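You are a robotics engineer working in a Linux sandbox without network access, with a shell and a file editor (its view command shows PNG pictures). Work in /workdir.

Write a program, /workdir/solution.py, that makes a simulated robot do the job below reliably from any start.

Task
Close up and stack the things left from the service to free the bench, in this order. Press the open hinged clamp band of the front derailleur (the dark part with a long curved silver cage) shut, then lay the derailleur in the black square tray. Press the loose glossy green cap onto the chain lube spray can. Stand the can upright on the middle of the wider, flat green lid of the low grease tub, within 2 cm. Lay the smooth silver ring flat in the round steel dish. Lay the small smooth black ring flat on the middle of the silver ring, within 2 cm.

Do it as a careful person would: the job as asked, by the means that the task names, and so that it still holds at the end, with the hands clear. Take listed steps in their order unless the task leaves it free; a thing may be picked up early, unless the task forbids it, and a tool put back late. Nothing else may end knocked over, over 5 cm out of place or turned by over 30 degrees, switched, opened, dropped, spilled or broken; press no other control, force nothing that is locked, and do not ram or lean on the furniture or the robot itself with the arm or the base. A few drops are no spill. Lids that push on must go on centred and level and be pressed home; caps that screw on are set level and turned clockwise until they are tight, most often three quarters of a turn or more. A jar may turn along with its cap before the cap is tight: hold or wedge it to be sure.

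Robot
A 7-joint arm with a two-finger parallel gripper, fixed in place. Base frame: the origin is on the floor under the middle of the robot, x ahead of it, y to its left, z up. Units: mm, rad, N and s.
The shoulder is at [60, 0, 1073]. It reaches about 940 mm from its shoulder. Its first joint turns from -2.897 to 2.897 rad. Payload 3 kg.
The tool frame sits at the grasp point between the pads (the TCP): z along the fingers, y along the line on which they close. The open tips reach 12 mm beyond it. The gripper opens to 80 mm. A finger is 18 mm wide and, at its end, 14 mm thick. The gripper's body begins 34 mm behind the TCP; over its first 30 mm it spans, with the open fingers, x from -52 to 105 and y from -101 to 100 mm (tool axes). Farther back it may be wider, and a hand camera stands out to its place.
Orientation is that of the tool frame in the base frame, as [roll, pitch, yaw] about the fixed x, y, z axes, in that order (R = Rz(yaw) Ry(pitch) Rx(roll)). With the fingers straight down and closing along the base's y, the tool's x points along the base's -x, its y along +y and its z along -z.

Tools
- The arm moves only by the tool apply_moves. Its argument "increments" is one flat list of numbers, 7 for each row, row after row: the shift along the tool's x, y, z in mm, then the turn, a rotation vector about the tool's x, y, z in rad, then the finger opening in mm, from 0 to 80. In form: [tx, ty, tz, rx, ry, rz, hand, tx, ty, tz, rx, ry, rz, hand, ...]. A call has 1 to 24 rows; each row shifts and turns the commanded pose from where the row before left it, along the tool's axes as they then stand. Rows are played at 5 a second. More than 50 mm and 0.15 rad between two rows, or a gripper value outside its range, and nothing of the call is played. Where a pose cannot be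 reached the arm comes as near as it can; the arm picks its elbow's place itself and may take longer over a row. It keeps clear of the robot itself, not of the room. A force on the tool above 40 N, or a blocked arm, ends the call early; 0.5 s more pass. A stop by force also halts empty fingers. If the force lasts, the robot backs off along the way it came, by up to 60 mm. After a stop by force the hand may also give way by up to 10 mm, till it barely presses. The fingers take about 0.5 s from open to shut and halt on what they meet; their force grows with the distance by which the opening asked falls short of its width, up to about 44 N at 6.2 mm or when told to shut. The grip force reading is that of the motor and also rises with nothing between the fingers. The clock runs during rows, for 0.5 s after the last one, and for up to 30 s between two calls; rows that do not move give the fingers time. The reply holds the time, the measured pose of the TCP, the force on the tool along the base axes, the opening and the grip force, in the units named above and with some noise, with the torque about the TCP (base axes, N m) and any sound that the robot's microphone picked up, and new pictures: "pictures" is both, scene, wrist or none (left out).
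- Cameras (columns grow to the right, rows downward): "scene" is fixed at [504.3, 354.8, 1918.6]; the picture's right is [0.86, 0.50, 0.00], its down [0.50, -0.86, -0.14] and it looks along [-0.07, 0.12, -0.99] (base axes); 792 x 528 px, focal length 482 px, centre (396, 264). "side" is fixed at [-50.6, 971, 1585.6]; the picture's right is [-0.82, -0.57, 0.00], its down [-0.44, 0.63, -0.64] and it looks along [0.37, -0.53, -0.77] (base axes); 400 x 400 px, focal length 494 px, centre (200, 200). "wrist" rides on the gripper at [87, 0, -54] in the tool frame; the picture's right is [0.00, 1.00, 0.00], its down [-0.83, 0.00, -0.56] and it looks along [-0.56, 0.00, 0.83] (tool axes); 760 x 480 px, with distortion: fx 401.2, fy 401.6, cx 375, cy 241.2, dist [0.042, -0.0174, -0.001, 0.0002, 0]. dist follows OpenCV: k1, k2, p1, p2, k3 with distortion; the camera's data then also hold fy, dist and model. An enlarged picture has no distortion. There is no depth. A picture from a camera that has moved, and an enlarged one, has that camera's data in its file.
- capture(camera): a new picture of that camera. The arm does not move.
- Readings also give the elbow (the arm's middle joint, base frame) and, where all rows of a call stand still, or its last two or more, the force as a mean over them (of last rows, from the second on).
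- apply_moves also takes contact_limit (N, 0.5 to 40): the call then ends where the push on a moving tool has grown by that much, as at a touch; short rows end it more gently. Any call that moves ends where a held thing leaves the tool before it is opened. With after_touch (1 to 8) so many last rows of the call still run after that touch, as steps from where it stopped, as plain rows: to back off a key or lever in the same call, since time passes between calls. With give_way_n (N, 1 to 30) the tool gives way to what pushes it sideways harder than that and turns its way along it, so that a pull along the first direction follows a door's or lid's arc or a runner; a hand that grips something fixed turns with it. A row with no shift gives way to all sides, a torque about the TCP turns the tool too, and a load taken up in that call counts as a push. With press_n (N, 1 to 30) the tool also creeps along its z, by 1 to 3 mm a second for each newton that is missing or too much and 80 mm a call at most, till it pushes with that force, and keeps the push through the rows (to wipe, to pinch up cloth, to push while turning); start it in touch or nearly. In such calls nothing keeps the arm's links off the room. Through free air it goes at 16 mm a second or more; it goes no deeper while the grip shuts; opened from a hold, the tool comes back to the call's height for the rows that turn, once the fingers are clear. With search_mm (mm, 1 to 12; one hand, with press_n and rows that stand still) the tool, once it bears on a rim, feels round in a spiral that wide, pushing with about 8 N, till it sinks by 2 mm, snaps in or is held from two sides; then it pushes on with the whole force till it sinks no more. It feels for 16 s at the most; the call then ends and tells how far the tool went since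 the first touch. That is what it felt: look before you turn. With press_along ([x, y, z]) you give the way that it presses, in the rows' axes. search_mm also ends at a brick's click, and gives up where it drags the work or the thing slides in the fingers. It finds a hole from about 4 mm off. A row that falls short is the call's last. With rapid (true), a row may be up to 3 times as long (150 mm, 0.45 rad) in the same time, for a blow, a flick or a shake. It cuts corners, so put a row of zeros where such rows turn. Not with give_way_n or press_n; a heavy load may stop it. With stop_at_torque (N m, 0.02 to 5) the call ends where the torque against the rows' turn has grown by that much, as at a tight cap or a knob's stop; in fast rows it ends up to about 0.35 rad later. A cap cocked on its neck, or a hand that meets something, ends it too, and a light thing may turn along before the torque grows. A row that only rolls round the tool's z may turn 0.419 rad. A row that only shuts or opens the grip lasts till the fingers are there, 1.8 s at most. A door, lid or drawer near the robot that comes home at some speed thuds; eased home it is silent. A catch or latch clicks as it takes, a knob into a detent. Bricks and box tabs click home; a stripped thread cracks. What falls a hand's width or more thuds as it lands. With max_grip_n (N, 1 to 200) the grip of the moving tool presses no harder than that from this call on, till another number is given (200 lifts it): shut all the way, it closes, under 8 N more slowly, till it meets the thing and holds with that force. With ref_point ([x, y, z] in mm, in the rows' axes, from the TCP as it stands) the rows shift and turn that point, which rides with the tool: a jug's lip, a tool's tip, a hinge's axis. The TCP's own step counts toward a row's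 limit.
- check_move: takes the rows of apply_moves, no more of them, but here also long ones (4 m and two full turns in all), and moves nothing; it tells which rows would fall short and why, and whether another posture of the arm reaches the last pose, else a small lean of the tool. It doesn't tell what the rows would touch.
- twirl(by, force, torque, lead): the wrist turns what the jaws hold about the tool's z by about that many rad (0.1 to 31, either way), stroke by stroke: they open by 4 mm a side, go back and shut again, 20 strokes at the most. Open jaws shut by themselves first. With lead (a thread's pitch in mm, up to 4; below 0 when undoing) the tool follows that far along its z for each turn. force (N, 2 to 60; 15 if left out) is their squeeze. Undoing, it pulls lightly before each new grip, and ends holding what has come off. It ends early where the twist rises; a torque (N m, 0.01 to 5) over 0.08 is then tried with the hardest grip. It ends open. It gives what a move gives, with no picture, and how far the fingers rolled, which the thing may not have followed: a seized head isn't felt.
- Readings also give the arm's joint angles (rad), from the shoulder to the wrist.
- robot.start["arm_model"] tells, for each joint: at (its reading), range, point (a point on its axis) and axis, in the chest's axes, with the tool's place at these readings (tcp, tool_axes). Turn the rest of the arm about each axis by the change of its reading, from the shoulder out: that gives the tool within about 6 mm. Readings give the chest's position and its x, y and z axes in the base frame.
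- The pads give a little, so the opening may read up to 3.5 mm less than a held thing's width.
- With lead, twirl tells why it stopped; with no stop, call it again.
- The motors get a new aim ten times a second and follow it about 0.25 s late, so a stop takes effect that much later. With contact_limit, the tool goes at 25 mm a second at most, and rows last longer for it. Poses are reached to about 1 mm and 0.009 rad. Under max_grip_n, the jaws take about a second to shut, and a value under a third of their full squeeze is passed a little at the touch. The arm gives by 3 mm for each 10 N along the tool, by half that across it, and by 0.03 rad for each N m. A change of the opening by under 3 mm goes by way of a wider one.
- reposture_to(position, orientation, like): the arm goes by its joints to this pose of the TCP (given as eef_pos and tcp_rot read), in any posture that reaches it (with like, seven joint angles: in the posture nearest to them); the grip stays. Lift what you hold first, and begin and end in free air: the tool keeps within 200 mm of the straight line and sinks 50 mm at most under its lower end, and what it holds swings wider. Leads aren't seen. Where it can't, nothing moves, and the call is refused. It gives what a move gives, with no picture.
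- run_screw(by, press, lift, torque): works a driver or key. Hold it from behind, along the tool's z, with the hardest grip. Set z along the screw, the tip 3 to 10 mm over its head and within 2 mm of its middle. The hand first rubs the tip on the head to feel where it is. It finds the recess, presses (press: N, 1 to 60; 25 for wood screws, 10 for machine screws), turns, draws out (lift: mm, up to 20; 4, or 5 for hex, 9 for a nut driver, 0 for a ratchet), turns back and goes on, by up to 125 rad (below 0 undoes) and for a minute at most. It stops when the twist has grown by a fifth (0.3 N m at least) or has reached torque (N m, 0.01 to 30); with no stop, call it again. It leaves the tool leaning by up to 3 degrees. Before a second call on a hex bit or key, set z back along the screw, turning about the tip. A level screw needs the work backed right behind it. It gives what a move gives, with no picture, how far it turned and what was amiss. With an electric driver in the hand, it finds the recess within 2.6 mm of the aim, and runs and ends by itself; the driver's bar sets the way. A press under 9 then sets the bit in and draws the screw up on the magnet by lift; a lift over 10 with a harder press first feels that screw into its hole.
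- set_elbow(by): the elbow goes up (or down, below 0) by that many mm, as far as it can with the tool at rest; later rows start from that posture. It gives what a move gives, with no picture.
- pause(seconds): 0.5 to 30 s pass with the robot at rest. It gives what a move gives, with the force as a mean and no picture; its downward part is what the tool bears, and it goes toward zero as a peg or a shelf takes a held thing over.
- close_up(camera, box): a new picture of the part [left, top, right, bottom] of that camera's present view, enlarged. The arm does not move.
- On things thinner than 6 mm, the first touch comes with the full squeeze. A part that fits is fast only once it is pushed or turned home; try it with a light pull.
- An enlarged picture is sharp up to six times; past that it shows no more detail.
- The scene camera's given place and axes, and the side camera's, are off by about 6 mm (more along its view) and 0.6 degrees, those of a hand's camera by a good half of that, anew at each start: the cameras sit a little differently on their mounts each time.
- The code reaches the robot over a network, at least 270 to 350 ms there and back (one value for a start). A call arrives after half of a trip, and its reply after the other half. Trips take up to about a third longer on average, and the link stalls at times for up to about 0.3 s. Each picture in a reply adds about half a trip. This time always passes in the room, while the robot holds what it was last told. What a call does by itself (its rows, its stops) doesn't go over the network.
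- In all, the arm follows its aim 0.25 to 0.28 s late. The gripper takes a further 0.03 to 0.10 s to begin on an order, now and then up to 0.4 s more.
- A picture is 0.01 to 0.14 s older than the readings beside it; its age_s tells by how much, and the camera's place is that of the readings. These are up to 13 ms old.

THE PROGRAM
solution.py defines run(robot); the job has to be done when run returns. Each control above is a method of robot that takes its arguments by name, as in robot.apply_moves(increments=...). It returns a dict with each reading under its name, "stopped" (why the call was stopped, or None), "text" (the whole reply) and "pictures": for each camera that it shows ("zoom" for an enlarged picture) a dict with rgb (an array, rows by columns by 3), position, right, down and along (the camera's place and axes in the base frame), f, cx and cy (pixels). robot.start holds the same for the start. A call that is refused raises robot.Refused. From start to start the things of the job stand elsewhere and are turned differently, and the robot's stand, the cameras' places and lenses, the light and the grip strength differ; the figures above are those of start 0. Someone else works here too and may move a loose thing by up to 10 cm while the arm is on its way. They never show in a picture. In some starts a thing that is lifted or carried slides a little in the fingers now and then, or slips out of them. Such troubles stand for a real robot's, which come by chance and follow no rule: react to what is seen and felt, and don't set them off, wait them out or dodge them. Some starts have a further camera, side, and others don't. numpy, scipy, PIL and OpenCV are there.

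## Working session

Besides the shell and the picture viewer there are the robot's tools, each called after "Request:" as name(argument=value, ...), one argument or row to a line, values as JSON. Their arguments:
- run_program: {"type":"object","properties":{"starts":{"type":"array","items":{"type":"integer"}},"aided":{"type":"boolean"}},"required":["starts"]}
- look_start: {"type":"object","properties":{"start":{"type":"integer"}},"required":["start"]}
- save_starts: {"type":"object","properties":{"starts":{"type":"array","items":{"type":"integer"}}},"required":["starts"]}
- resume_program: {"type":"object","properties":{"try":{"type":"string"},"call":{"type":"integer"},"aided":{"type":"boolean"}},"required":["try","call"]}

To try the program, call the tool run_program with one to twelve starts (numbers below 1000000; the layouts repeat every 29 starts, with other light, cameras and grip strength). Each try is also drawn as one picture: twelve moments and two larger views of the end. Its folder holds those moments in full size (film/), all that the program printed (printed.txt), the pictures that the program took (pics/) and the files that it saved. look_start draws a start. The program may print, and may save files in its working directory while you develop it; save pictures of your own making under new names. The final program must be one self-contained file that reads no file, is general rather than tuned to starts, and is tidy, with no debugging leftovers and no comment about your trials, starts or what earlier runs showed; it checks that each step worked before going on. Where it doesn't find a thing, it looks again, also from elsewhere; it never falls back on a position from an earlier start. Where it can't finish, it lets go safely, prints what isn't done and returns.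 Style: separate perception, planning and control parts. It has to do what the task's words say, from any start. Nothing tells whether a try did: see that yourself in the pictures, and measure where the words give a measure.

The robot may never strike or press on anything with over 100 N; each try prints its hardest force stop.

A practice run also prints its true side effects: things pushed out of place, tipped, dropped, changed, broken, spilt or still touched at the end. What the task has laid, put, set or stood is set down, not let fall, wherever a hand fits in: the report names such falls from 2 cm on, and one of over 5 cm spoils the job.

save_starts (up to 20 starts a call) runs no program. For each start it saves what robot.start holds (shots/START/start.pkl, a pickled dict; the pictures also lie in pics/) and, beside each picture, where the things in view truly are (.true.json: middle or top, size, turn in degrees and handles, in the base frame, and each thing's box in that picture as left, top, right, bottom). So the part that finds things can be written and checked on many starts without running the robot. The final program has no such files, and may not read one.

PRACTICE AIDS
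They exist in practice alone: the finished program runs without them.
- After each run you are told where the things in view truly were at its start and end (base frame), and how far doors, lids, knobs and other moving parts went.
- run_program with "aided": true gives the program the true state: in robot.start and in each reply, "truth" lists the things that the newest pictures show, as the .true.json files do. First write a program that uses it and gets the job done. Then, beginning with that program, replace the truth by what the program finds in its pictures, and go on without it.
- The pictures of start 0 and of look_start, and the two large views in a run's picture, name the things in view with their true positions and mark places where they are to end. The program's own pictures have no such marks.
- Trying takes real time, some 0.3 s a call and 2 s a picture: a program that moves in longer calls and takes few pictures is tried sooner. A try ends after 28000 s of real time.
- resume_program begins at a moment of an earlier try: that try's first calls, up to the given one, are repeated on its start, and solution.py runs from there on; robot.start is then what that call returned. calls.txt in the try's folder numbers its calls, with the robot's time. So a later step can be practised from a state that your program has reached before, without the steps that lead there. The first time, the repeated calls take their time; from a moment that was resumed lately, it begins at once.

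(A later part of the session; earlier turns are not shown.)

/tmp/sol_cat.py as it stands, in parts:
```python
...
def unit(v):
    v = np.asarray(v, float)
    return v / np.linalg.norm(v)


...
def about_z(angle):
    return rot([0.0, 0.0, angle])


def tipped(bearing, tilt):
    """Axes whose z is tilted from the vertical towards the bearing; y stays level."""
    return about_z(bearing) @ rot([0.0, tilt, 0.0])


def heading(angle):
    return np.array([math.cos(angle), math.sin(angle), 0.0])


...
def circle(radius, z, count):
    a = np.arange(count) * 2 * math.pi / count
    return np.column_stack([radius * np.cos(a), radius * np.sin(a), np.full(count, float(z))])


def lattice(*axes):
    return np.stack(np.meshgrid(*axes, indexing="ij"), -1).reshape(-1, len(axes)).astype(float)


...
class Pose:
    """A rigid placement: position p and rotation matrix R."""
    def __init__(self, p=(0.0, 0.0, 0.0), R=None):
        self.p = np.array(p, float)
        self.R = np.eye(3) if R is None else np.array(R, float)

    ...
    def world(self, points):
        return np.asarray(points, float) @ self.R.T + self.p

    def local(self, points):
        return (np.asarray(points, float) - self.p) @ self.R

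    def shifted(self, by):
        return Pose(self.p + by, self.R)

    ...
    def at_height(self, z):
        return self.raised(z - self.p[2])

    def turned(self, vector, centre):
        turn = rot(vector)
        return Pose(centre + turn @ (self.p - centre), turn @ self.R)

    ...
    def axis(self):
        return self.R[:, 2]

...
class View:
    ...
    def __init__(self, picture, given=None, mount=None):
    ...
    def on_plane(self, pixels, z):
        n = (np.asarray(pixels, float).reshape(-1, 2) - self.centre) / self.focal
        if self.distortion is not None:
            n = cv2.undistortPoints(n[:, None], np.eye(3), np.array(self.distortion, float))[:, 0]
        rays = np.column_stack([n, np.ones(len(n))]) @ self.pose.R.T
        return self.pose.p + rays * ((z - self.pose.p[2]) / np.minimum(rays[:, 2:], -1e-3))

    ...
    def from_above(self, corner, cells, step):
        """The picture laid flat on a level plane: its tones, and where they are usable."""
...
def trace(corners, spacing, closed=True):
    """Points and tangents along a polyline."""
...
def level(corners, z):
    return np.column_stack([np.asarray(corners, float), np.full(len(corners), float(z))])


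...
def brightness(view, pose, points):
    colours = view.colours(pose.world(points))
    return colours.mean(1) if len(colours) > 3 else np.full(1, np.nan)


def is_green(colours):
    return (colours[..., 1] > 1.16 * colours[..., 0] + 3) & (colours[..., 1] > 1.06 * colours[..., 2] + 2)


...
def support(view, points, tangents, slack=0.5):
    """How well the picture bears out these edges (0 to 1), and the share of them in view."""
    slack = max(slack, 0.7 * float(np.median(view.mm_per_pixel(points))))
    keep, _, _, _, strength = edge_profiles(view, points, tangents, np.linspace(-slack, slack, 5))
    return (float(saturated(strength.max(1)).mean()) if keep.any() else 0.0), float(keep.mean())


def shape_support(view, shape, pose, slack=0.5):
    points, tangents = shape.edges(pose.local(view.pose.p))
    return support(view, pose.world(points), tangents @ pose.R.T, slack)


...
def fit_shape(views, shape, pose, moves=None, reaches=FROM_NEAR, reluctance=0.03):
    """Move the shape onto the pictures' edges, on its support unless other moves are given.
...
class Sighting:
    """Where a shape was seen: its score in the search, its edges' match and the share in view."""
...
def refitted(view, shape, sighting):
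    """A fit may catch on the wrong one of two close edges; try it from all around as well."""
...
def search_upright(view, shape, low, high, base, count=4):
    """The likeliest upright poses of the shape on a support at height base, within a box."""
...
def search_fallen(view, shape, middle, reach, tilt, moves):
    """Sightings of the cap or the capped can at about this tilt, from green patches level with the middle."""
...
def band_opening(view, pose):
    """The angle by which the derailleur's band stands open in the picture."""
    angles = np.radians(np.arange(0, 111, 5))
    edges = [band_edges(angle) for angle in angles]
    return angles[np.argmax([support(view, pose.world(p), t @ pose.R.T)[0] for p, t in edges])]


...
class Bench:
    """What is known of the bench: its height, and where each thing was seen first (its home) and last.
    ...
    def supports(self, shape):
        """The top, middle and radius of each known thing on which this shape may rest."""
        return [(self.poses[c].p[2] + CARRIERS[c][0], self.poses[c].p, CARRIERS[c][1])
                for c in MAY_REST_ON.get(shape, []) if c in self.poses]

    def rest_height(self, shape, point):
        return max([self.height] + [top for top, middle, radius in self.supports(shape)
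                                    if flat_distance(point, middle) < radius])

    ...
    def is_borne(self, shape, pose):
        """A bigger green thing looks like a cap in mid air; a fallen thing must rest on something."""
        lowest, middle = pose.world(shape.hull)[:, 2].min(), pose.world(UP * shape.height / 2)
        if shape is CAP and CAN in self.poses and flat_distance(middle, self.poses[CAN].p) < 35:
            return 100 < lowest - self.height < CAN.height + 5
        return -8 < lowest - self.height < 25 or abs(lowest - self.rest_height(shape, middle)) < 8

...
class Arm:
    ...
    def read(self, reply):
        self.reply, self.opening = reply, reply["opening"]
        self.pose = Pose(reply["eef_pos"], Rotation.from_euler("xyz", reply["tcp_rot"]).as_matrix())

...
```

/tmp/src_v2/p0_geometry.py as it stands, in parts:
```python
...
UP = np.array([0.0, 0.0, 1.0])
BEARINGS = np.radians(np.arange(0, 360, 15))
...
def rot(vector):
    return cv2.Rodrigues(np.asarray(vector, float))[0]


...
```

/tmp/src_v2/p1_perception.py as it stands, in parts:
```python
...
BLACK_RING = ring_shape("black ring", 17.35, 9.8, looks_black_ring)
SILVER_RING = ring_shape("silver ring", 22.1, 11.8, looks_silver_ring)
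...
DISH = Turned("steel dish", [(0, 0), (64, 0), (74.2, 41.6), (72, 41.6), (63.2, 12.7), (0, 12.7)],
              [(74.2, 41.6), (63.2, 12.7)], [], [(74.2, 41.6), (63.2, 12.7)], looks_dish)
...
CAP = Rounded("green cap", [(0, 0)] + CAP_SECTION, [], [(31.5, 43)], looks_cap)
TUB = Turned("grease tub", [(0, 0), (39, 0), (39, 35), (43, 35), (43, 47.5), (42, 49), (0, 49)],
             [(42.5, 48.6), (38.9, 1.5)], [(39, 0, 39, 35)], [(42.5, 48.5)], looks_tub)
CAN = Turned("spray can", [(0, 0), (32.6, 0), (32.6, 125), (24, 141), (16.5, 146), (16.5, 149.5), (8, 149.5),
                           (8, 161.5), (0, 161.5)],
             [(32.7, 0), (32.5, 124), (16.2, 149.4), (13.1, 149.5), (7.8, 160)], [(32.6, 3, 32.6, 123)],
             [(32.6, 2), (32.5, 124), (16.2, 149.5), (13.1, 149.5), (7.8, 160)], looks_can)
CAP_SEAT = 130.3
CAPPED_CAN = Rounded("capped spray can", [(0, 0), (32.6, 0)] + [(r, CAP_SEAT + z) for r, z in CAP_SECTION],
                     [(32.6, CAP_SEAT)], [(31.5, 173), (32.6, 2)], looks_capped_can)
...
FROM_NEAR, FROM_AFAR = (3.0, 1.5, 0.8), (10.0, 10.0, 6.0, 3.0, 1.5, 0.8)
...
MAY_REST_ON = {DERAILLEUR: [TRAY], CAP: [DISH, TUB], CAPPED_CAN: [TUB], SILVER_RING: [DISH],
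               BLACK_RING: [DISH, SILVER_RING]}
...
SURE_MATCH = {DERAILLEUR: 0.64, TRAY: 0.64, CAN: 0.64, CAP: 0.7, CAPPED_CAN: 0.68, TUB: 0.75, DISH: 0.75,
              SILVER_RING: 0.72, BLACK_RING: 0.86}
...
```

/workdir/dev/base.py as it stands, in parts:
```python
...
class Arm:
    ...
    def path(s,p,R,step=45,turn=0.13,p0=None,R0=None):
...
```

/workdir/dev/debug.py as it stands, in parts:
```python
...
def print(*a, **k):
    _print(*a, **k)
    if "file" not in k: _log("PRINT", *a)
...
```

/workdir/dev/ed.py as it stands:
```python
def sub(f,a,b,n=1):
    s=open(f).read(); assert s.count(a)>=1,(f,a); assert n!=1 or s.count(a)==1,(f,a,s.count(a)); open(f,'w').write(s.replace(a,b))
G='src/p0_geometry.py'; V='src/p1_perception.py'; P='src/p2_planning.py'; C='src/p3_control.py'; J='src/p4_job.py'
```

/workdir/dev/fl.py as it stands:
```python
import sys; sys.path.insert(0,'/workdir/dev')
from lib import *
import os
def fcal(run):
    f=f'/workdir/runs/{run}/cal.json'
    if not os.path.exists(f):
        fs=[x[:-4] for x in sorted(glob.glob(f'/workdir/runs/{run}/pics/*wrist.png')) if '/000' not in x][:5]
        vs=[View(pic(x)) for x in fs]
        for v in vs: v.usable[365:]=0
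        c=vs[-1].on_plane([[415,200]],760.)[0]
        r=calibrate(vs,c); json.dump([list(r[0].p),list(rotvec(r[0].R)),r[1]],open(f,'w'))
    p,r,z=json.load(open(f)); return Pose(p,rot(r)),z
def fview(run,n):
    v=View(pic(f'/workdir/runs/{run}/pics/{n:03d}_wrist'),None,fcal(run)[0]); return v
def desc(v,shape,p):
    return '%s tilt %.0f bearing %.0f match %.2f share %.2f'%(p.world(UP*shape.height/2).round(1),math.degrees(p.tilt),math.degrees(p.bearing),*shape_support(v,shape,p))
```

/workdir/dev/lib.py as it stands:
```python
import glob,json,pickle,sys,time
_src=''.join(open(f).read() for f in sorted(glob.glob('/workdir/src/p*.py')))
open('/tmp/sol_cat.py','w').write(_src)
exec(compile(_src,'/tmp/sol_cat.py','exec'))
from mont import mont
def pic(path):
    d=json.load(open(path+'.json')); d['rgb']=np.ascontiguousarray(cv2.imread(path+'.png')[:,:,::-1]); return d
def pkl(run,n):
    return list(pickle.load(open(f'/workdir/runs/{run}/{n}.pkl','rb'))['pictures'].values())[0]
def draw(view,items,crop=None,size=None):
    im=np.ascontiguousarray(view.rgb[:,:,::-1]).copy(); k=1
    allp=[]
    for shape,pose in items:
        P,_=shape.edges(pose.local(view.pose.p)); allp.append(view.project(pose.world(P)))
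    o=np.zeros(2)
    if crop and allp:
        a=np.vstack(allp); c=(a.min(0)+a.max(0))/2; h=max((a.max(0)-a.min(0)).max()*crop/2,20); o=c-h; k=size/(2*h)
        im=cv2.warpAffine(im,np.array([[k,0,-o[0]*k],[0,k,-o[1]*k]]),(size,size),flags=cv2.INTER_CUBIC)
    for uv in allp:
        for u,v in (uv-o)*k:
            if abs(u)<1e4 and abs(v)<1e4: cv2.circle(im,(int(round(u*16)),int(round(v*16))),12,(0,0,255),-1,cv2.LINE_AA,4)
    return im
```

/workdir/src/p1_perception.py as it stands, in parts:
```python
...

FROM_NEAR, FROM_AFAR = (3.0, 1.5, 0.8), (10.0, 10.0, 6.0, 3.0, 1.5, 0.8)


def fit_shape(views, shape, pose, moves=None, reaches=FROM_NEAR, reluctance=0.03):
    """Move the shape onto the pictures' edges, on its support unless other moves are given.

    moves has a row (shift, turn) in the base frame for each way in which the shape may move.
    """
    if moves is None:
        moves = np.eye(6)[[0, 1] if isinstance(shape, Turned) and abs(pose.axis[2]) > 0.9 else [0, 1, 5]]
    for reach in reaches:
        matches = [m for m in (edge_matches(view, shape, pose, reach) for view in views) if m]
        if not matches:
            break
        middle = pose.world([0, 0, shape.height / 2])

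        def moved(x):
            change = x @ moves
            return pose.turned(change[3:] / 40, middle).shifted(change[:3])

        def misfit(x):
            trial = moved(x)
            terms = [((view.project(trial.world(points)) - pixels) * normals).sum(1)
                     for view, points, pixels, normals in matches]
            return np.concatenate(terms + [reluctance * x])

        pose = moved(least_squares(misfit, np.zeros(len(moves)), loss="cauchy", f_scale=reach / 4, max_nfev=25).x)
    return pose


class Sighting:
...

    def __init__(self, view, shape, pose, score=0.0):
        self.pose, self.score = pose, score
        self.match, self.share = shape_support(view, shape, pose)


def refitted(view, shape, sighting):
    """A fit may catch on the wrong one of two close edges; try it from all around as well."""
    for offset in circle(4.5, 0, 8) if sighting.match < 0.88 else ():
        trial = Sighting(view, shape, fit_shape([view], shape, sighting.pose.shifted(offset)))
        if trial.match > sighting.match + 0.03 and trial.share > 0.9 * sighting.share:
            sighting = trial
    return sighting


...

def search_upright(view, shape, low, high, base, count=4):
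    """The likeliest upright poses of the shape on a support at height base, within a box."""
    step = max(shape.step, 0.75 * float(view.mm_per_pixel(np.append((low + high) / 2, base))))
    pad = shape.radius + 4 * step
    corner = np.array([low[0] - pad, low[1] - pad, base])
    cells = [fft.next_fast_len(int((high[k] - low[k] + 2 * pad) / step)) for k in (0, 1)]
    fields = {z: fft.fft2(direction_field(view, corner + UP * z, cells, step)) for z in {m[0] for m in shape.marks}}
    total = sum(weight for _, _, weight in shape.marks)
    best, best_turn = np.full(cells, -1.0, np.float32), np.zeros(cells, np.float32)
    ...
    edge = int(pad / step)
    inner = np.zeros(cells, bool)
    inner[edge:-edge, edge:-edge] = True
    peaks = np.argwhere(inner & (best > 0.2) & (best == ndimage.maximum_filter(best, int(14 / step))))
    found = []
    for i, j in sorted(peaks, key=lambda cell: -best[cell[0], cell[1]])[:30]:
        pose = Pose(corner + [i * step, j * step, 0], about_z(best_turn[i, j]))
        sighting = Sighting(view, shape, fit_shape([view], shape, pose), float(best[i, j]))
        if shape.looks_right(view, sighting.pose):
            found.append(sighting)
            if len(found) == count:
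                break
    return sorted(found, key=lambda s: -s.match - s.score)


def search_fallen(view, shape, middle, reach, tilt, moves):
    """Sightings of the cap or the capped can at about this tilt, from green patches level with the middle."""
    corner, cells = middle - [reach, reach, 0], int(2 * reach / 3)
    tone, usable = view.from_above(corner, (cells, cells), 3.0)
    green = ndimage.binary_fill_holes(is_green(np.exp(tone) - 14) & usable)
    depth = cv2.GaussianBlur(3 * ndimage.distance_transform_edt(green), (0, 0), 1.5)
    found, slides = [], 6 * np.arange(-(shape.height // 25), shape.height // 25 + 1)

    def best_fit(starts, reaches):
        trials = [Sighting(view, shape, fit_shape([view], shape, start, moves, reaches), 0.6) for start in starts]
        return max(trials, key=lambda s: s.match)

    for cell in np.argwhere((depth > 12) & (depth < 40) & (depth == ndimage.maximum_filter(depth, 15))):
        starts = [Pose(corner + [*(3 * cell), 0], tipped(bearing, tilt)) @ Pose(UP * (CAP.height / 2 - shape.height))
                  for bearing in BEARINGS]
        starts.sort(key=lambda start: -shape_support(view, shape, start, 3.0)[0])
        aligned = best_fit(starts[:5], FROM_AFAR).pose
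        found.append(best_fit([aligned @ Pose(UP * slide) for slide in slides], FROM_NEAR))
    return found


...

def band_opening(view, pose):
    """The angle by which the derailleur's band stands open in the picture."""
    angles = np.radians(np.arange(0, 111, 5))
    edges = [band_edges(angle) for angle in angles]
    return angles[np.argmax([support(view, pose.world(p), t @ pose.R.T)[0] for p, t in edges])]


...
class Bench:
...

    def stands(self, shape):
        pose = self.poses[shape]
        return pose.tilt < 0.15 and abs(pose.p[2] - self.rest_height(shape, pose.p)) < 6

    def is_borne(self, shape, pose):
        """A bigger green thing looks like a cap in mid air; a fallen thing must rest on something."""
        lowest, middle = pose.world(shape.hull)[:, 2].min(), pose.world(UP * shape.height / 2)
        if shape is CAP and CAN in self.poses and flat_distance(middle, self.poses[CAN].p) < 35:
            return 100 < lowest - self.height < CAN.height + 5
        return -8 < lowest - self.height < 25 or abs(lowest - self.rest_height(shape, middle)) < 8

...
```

View /workdir/view/m1.png

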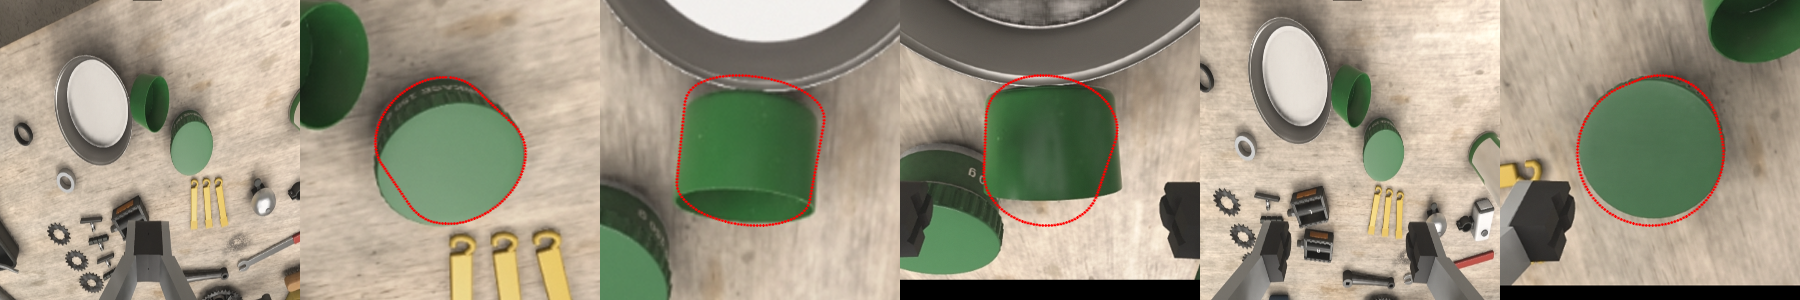

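```bash
cd /workdir && cp -r src /tmp/src_v3 && python - <<'EOF'
import sys,re; sys.path.insert(0,'dev')
from ed import *
s=open(V).read()
s=s.replace("Sighting(view, ","Sighting([view], ")
open(V,'w').write(s)
sub(V,'''    def __init__(self, view, shape, pose, score=0.0):
        self.pose, self.score = pose, score
        self.match, self.share = shape_support(view, shape, pose)
''','''    def __init__(self, views, shape, pose, score=0.6, slack=0.5):
        self.pose, self.score, self.middle = pose, score, pose.world(UP * shape.height / 2)
        self.match, self.share = np.mean([shape_support(view, shape, pose, slack) for view in views], axis=0)
''')
sub(V,'''def search_upright(view, shape, low, high, base, count=4):''','''def search_upright(view, shape, low, high, base, count=4, any_looks=False):''')
sub(V,'''        if shape.looks_right(view, sighting.pose):''','''        if any_looks or shape.looks_right(view, sighting.pose):''')
s=open(V).read()
a=s.index('def search_fallen('); b=s.index('def band_opening(')
s=s[:a]+'''def green_patches(view, middle, reach):
    """Points, level with the middle, at which the picture shows green patches as wide as the cap or less."""
    corner, cells = middle - [reach, reach, 0], int(2 * reach / 3)
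    tone, usable = view.from_above(corner, (cells, cells), 3.0)
    green = ndimage.binary_fill_holes(is_green(np.exp(tone) - 14) & usable)
    depth = cv2.GaussianBlur(3 * ndimage.distance_transform_edt(green), (0, 0), 1.5)
    peaks = np.argwhere((depth > 12) & (depth < 40) & (depth == ndimage.maximum_filter(depth, 15)))
    return corner + level(3 * peaks, 0)


def tilted(pose, about, tilts):
    """The pose tipped about a point by each of the tilts, towards all sides."""
    return [pose.turned(tilt * heading(bearing), about)
            for tilt in tilts for bearing in BEARINGS[::max(1, round(1.6 / max(tilt, 0.06)))]]


def best_fits(views, shape, starts, moves, count):
    """Sightings fitted from the likeliest starts, the best first; that one is also tried slid along its axis."""
    reaches = [reach for reach in FROM_AFAR if reach < shape.radius / 3]
    starts = sorted(starts, key=lambda start: -Sighting(views, shape, start, slack=reaches[0] / 3).match)
    found = [Sighting(views, shape, fit_shape(views, shape, start, moves, reaches)) for start in starts[:count]]
    best, steps = max(found, key=lambda s: s.match).pose, shape.height // 25
    found += [Sighting(views, shape, fit_shape(views, shape, best @ Pose(UP * 6 * k), moves))
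              for k in np.arange(-steps, steps + 1)]
    return sorted(found, key=lambda s: -s.match)


def right_way_round(views, pose, likely_axis):
    """The cap's outline hardly tells its ends apart, but the open one is dark and has a crisp lip."""
    turned_over = pose @ Pose(UP * CAP.height, rot([0.0, math.pi, 0.0]))
    ways = [fit_shape(views, CAP, way, ANY_MOVE) for way in (pose, turned_over)]
    lip, tangents = trace(circle(31.7, 0, 72), 1.0)
    for view in sorted(views, key=lambda view: abs(abs(unit(pose.local(view.pose.p))[2]) - 0.6)):
        open_near, shut_near = sorted(ways, key=lambda way: way.local(view.pose.p)[2])
        sight = unit(open_near.local(view.pose.p) - UP * CAP.height / 2)
        near = lip[:, :2] @ unit(sight[:2]) > 10
        crispness, share = support(view, open_near.world(lip[near]), tangents[near] @ open_near.R.T, 0.6)
        if share > 0.7 and 0.2 < -sight[2] < 0.93:
            end, wall = (np.median(brightness(view, open_near, p)) for p in (-0.8 * lip[near], lip[near] + UP * 12))
            return open_near if crispness > 0.79 and end < 0.9 * wall else shut_near
    return max(ways, key=lambda way: way.axis @ likely_axis)


'''+s[b:]
s=s.replace('''FROM_NEAR, FROM_AFAR = (3.0, 1.5, 0.8), (10.0, 10.0, 6.0, 3.0, 1.5, 0.8)
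''','''FROM_NEAR, FROM_AFAR = (3.0, 1.5, 0.8), (10.0, 10.0, 5.0, 3.0, 1.5, 0.8)
ANY_MOVE = np.eye(6)
''')
s=s.replace("moves = np.eye(6)[[0, 1] if","moves = ANY_MOVE[[0, 1] if")
a=s.index('    def is_borne(')
s=s[:a]+'''    def standing(self, view, shape, low, high):
        """Sightings of the shape within a box, upright on the bench or on what may carry it."""
        found = search_upright(view, shape, low, high, self.height)
        for top, middle, radius in self.supports(shape):
            if np.all(middle[:2] + radius > low) and np.all(middle[:2] - radius < high):
                found += search_upright(view, shape, middle[:2] - radius, middle[:2] + radius, top, 2)
        return [s for s in found if abs(self.rest_height(shape, s.pose.p) - s.pose.p[2]) < 1]

    def askew(self, view, shape, low, high):
        """Sightings of the shape within a box at any tilt; one picture leaves their height a guess."""
        if shape in (CAP, CAPPED_CAN):
            points = green_patches(view, np.append((low + high) / 2, self.height + 35), np.max(high - low) / 2 + 90)
            if shape is CAP and CAN in self.poses:
                points = np.vstack([points, green_patches(view, self.poses[CAN].p + UP * (CAP_SEAT + 25), 70)])
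            tilts = (0.0, 0.4, 0.8, 1.2, 1.57) if shape is CAP else (1.2, 1.57, 1.9)
            groups = [tilted(Pose(point + UP * (CAP.height / 2 - shape.height)), point, tilts) for point in points]
        else:
            groups = [tilted(s.pose, s.middle, (0.0, 0.25, 0.5, 0.8))
                      for s in search_upright(view, shape, low, high, self.height + 15, any_looks=True)]
        return [s for starts in groups for s in best_fits([view], shape, starts, ANY_MOVE[[0, 1, 3, 4, 5]], 5)[:2]]

    def candidates(self, view, shape, low, high):
        """Sightings of the shape within a box; an upset thing may lie in any way."""
        found = self.standing(view, shape, low, high)
        return found + self.askew(view, shape, low, high) if shape in self.upset else found

    def leads(self, view, shape, middle, reach):
        """Likely places of the shape in a picture, the likeliest first."""
        corners = view.on_plane(lattice([0, view.width], [0, view.height]), self.height)[:, :2]
        low, high = np.maximum(corners.min(0), middle[:2] - reach), np.minimum(corners.max(0), middle[:2] + reach)
        if np.any(high - low < 50):
            return []
        found = [s for s in self.candidates(view, shape, low, high) if s.share > 0.5 and s.match + s.score > 1.1]
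        return sorted(found, key=lambda s: -s.match - s.score)

    def recognise(self, view, shape, around, reach):
        """Look for the shape near a point of a close picture, upright or as it lay before, and note where it is."""
        found = [s for s in self.standing(view, shape, around[:2] - reach, around[:2] + reach) if s.share > 0.5]
        needed = SURE_MATCH[shape]
        if shape in self.poses:
            again = Sighting([view], shape, fit_shape([view], shape, self.poses[shape]))
            if not self.stands(shape) or again.share > 0.12 and all(again.match > s.match - 0.03 for s in found):
                found, needed = [again], needed - 0.08 * (shape in self.homes)
        best = found and refitted(view, shape, max(found, key=lambda s: s.match))
        if not best or best.match < needed:
            self.upset |= {shape} & self.homes.keys() & MAY_REST_ON.keys()
            return None
        self.poses[shape] = best.pose
        self.homes.setdefault(shape, best.pose)
        return best.pose

    def locate(self, views, shape, guesses):
        """Note the pose of an upset thing that fits pictures from two sides, given each picture's guesses."""
        starts = [s.pose.shifted(unit(view.pose.p - s.middle) * nearer)
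                  for view, sightings in zip(views, guesses) for s in sightings for nearer in range(-24, 61, 4)]
        best = best_fits(views, shape, starts, ANY_MOVE, 8)[0]
        pose = right_way_round(views, best.pose, self.poses.get(CAP, Pose()).axis) if shape is CAP else best.pose
        if best.match < SURE_MATCH[shape] or best.share < 0.6:
            return None
        if isinstance(shape, Turned):
            pose = Pose(pose.p, tipped(pose.bearing, pose.tilt))
        level_pose = fit_shape(views, shape, self.upright(shape, pose))
        stands = pose.tilt < 0.15 and Sighting(views, shape, level_pose).match > best.match - 0.04
        self.poses[shape] = level_pose if stands else pose
        self.upset.discard(shape)
        return self.poses[shape]
'''
s=s.replace('''    def stands(self, shape):
        pose = self.poses[shape]
        return pose.tilt < 0.15 and abs(pose.p[2] - self.rest_height(shape, pose.p)) < 6
''','''    def upright(self, shape, pose):
        """The thing standing on what is under this pose."""
        standing = Pose(pose.p, None if isinstance(shape, Turned) else about_z(pose.yaw))
        return standing.at_height(self.rest_height(shape, pose.p))

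    def stands(self, shape, within=(1.0, 0.01)):
        pose = self.poses[shape]
        return abs(pose.p[2] - self.rest_height(shape, pose.p)) < within[0] and pose.tilt < within[1]
''')
open(V,'w').write(s)
EOF
cat > dev/t51.py <<'EOF'
from fl import *
ims=[]
def pair(run,shape,a,b,around,known):
    vs=[fview(run,n) for n in (a,b)]
    for v in vs: v.usable[350:]=0
    B=Bench(); B.height=fcal(run)[1]; B.upset={shape}; B.poses={k:Pose([*p,B.height+z]) for k,(p,z) in known.items()}
    t=time.time(); g=[B.leads(v,shape,np.array([*around,760.]),170)[:4] for v in vs]; t1=time.time()
    for v,gs in zip(vs,g):
        for s in gs[:3]: print('      ',desc(v,shape,s.pose),round(s.score,2))
    p=B.locate(vs,shape,g) if any(g) else None
    print(run,shape.name,a,b,'%.1f+%.1fs'%(t1-t,time.time()-t1),p and [desc(v,shape,p) for v in vs])
    if p: ims.append(np.vstack([draw(v,[(shape,p)],1.8,240) for v in vs]))
K={DISH:([406,307],0),TUB:([343,499],0),CAN:([182,687],0)}
for a,b in ((149,218),(152,260),(245,221),(249,218)): pair('049_start128',CAP,a,b,[300,420],K)
K={DISH:([351,612],0),SILVER_RING:([349,613],13.2)}
for a,b in ((241,245),(241,249),(245,258)): pair('049_start125',BLACK_RING,a,b,[350,600],K)
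pair('049_start126',CAPPED_CAN,173,177,[140,850],{TUB:([201,781],0)})
cv2.imwrite('/workdir/view/m1.png',np.hstack(ims))
EOF
cd dev && python t51.py
```

```text
       [333.8 393.5 794.5] tilt 41 bearing 132 match 0.95 share 1.00 0.6
       [333.8 393.5 794.5] tilt 41 bearing 133 match 0.95 share 1.00 0.6
       [339.8 506.5 794.5] tilt 31 bearing -162 match 0.62 share 1.00 0.6
       [331.  393.2 794.5] tilt 46 bearing 130 match 0.94 share 1.00 0.6
       [331.  393.2 794.5] tilt 46 bearing 130 match 0.94 share 1.00 0.6
049_start128 green cap 149 218 7.0+3.7s ['[333.2 390.5 796.5] tilt 136 bearing -49 match 0.96 share 1.00', '[333.2 390.5 796.5] tilt 136 bearing -49 match 0.96 share 1.00']
       [333.5 393.8 794.5] tilt 42 bearing 132 match 0.95 share 1.00 0.6
       [333.5 393.7 794.5] tilt 42 bearing 133 match 0.95 share 1.00 0.6
       [336.2 504.  799.3] tilt 35 bearing -173 match 0.59 share 1.00 0.6
       [331.8 393.1 794.5] tilt 45 bearing 130 match 0.92 share 1.00 0.6
       [331.9 393.1 794.5] tilt 45 bearing 130 match 0.91 share 1.00 0.6
049_start128 green cap 152 260 6.0+3.6s ['[333.2 390.9 795.6] tilt 135 bearing -50 match 0.95 share 1.00', '[333.2 390.9 795.6] tilt 135 bearing -50 match 0.95 share 1.00']
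       [333.4 394.2 794.5] tilt 42 bearing 131 match 0.96 share 1.00 0.6
       [333.4 394.2 794.5] tilt 42 bearing 131 match 0.96 share 1.00 0.6
       [341.1 503.6 798.2] tilt 51 bearing -70 match 0.63 share 1.00 0.6
       [331.9 393.8 794.5] tilt 45 bearing 128 match 0.90 share 0.68 0.6
       [332.  393.7 794.5] tilt 46 bearing 127 match 0.89 share 0.68 0.6
049_start128 green cap 245 221 6.5+4.1s ['[333.  390.9 796.9] tilt 135 bearing -49 match 0.97 share 1.00', '[333.  390.9 796.9] tilt 135 bearing -49 match 0.97 share 0.64']
       [331.3 392.9 799.1] tilt 38 bearing 129 match 0.89 share 1.00 0.6
       [331.4 391.8 794.5] tilt 39 bearing 127 match 0.88 share 1.00 0.6
       [351.9 496.2 798.9] tilt 43 bearing -113 match 0.54 share 0.75 0.6
       [331.  393.2 794.5] tilt 46 bearing 130 match 0.94 share 1.00 0.6
       [331.  393.2 794.5] tilt 46 bearing 130 match 0.94 share 1.00 0.6
049_start128 green cap 249 218 5.6+4.1s ['[333.1 390.8 797. ] tilt 135 bearing -50 match 0.93 share 1.00', '[333.1 390.8 797. ] tilt 135 bearing -50 match 0.97 share 1.00']
       [352.9 589.6 777.1] tilt 0 bearing 0 match 0.86 share 1.00 0.76
       [352.5 589.8 778.9] tilt 31 bearing -89 match 0.90 share 1.00 0.6
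       [352.5 589.9 778.9] tilt 30 bearing -89 match 0.90 share 1.00 0.6
       [353.4 591.6 778.9] tilt 31 bearing -100 match 0.91 share 1.00 0.6
       [353.3 591.5 778.9] tilt 31 bearing -99 match 0.91 share 1.00 0.6
       [354.4 592.1 777.1] tilt 0 bearing 0 match 0.85 share 1.00 0.66
049_start125 black ring 241 245 11.4+4.1s ['[351.1 588.3 787.5] tilt 31 bearing -92 match 0.90 share 1.00', '[351.1 588.3 787.5] tilt 31 bearing -92 match 0.92 share 1.00']
       [352.9 589.6 777.1] tilt 0 bearing 0 match 0.86 share 1.00 0.76
       [352.5 589.8 778.9] tilt 31 bearing -89 match 0.90 share 1.00 0.6
       [352.5 589.9 778.9] tilt 30 bearing -89 match 0.90 share 1.00 0.6
       [352.8 589.9 778.9] tilt 45 bearing -104 match 0.82 share 1.00 0.6
       [352.7 589.8 778.9] tilt 50 bearing -109 match 0.82 share 1.00 0.6
       [348.4 610.3 778.9] tilt 35 bearing -132 match 0.65 share 1.00 0.6
049_start125 black ring 241 249 11.3+4.2s ['[351.1 588.3 787.4] tilt 31 bearing -90 match 0.91 share 1.00', '[351.1 588.3 787.4] tilt 31 bearing -90 match 0.88 share 1.00']
       [353.4 591.6 778.9] tilt 31 bearing -100 match 0.91 share 1.00 0.6
       [353.3 591.5 778.9] tilt 31 bearing -99 match 0.91 share 1.00 0.6
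       [354.4 592.1 777.1] tilt 0 bearing 0 match 0.85 share 1.00 0.66
       [354.  592.1 778.9] tilt 28 bearing -121 match 0.93 share 0.95 0.6
       [353.5 591.6 778.9] tilt 38 bearing -110 match 0.92 share 1.00 0.6
       [469.3 682.2 778.9] tilt 47 bearing 56 match 0.81 share 0.83 0.6
049_start125 black ring 245 258 11.3+3.5s ['[351.5 589.8 785.2] tilt 29 bearing -106 match 0.93 share 0.95', '[351.5 589.8 785.2] tilt 29 bearing -106 match 0.93 share 1.00']
       [ 36.6 904.2 796.2] tilt 91 bearing 154 match 0.92 share 1.00 0.6
       [ 33.8 905.7 796. ] tilt 93 bearing 154 match 0.89 share 1.00 0.6
       [ 34.6 904.5 797.4] tilt 93 bearing 153 match 0.87 share 1.00 0.6
       [ -3.4 923.7 794.4] tilt 94 bearing 153 match 0.65 share 1.00 0.6
049_start126 capped spray can 173 177 15.9+8.2s ['[ 36.2 904.5 795.8] tilt 91 bearing 154 match 0.92 share 1.00', '[ 36.2 904.5 795.8] tilt 91 bearing 154 match 0.92 share 1.00']
```

View /workdir/view/m1.png

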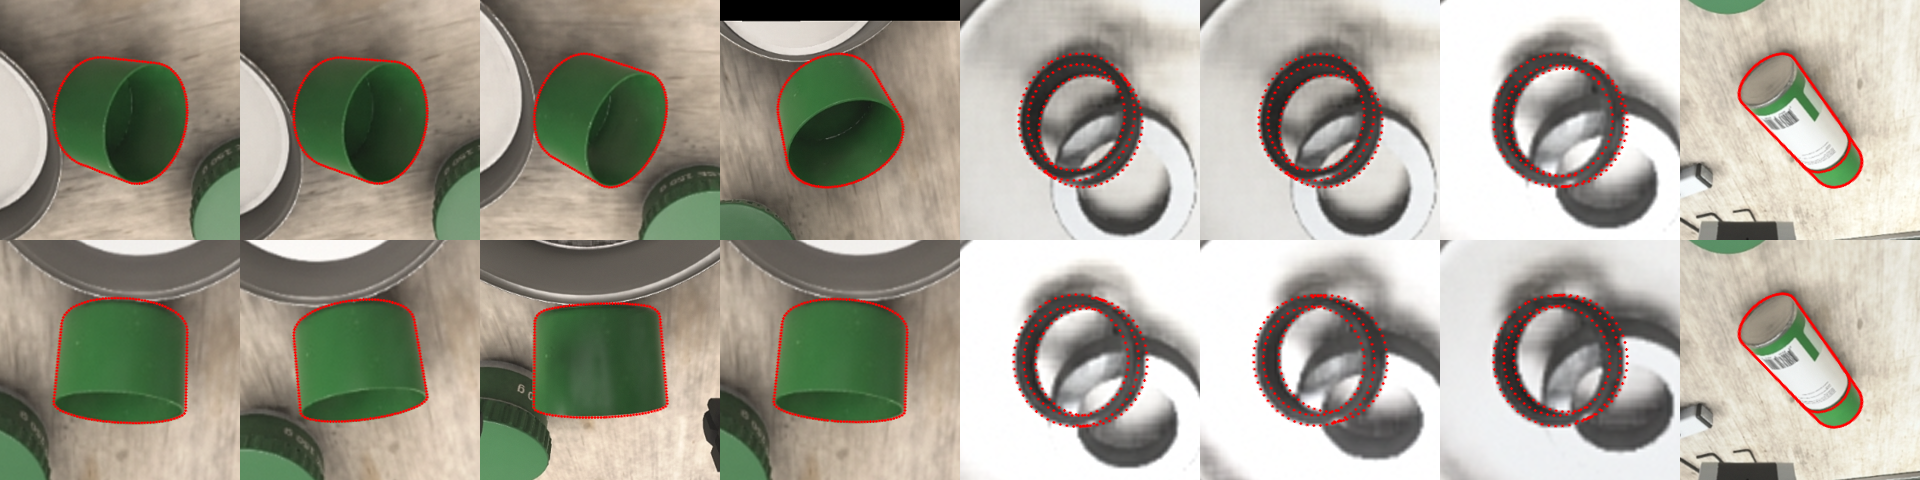

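```bash
cd /workdir && wc -l src/*.py && cat src/p0_geometry.py
```

```text
  131 src/p0_geometry.py
  755 src/p1_perception.py
  378 src/p2_planning.py
  415 src/p3_control.py
  191 src/p4_job.py
 1870 total
"""Clear a bicycle repair bench: derailleur, spray can with its cap, and two rings.

The file has five parts: geometry, perception, planning, control and the job itself.
Lengths are in mm, angles in rad and forces in N; poses are in the robot's base frame.
"""
import contextlib
import copy
import math
from collections import namedtuple

import cv2
import numpy as np
from scipy import fft, ndimage
from scipy.optimize import least_squares
from scipy.spatial import cKDTree
from scipy.spatial.transform import Rotation

# ======================================================================================
# Geometry
# ======================================================================================

UP = np.array([0.0, 0.0, 1.0])
BEARINGS = np.radians(np.arange(0, 360, 15))


def unit(v):
    v = np.asarray(v, float)
    return v / np.linalg.norm(v)


def rot(vector):
    return cv2.Rodrigues(np.asarray(vector, float))[0]


def rotvec(matrix):
    return Rotation.from_matrix(matrix).as_rotvec()


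def about_z(angle):
    return rot([0.0, 0.0, angle])


def tipped(bearing, tilt):
    """Axes whose z is tilted from the vertical towards the bearing; y stays level."""
    return about_z(bearing) @ rot([0.0, tilt, 0.0])


def heading(angle):
    return np.array([math.cos(angle), math.sin(angle), 0.0])


def wrap(angle):
    return (angle + math.pi) % (2 * math.pi) - math.pi


def swing(a, b):
    """The smallest rotation that takes the unit vector a to b, as a rotation vector."""
    axis = np.cross(a, b)
    sine = np.linalg.norm(axis)
    if sine < 1e-9:
        return np.zeros(3) if np.dot(a, b) > 0 else math.pi * unit(np.cross(a, [0.6, 0.8, 0.0]))
    return axis / sine * math.atan2(sine, np.dot(a, b))


def circle(radius, z, count):
    a = np.arange(count) * 2 * math.pi / count
    return np.column_stack([radius * np.cos(a), radius * np.sin(a), np.full(count, float(z))])


def lattice(*axes):
    return np.stack(np.meshgrid(*axes, indexing="ij"), -1).reshape(-1, len(axes)).astype(float)


def flat_distance(a, b):
    return math.hypot(a[0] - b[0], a[1] - b[1])


class Pose:
    """A rigid placement: position p and rotation matrix R."""

    def __init__(self, p=(0.0, 0.0, 0.0), R=None):
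        self.p = np.array(p, float)
        self.R = np.eye(3) if R is None else np.array(R, float)

    def __matmul__(self, other):
        return Pose(self.p + self.R @ other.p, self.R @ other.R)

    def inverse(self):
        return Pose(-self.R.T @ self.p, self.R.T)

    def world(self, points):
        return np.asarray(points, float) @ self.R.T + self.p

    def local(self, points):
        return (np.asarray(points, float) - self.p) @ self.R

    def shifted(self, by):
        return Pose(self.p + by, self.R)

    def raised(self, by):
        return self.shifted(UP * by)

    def at_height(self, z):
        return self.raised(z - self.p[2])

    def turned(self, vector, centre):
        turn = rot(vector)
        return Pose(centre + turn @ (self.p - centre), turn @ self.R)

    def gap(self, other):
        """Distance and angle to another pose."""
        return np.linalg.norm(self.p - other.p), np.linalg.norm(rotvec(self.R.T @ other.R))

    @property
    def axis(self):
        return self.R[:, 2]

    @property
    def tilt(self):
        return math.acos(np.clip(self.R[2, 2], -1, 1))

    @property
    def bearing(self):
        """The direction towards which the z axis leans."""
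        return math.atan2(self.R[1, 2], self.R[0, 2])

    @property
    def yaw(self):
        return math.atan2(self.R[1, 0], self.R[0, 0])
```

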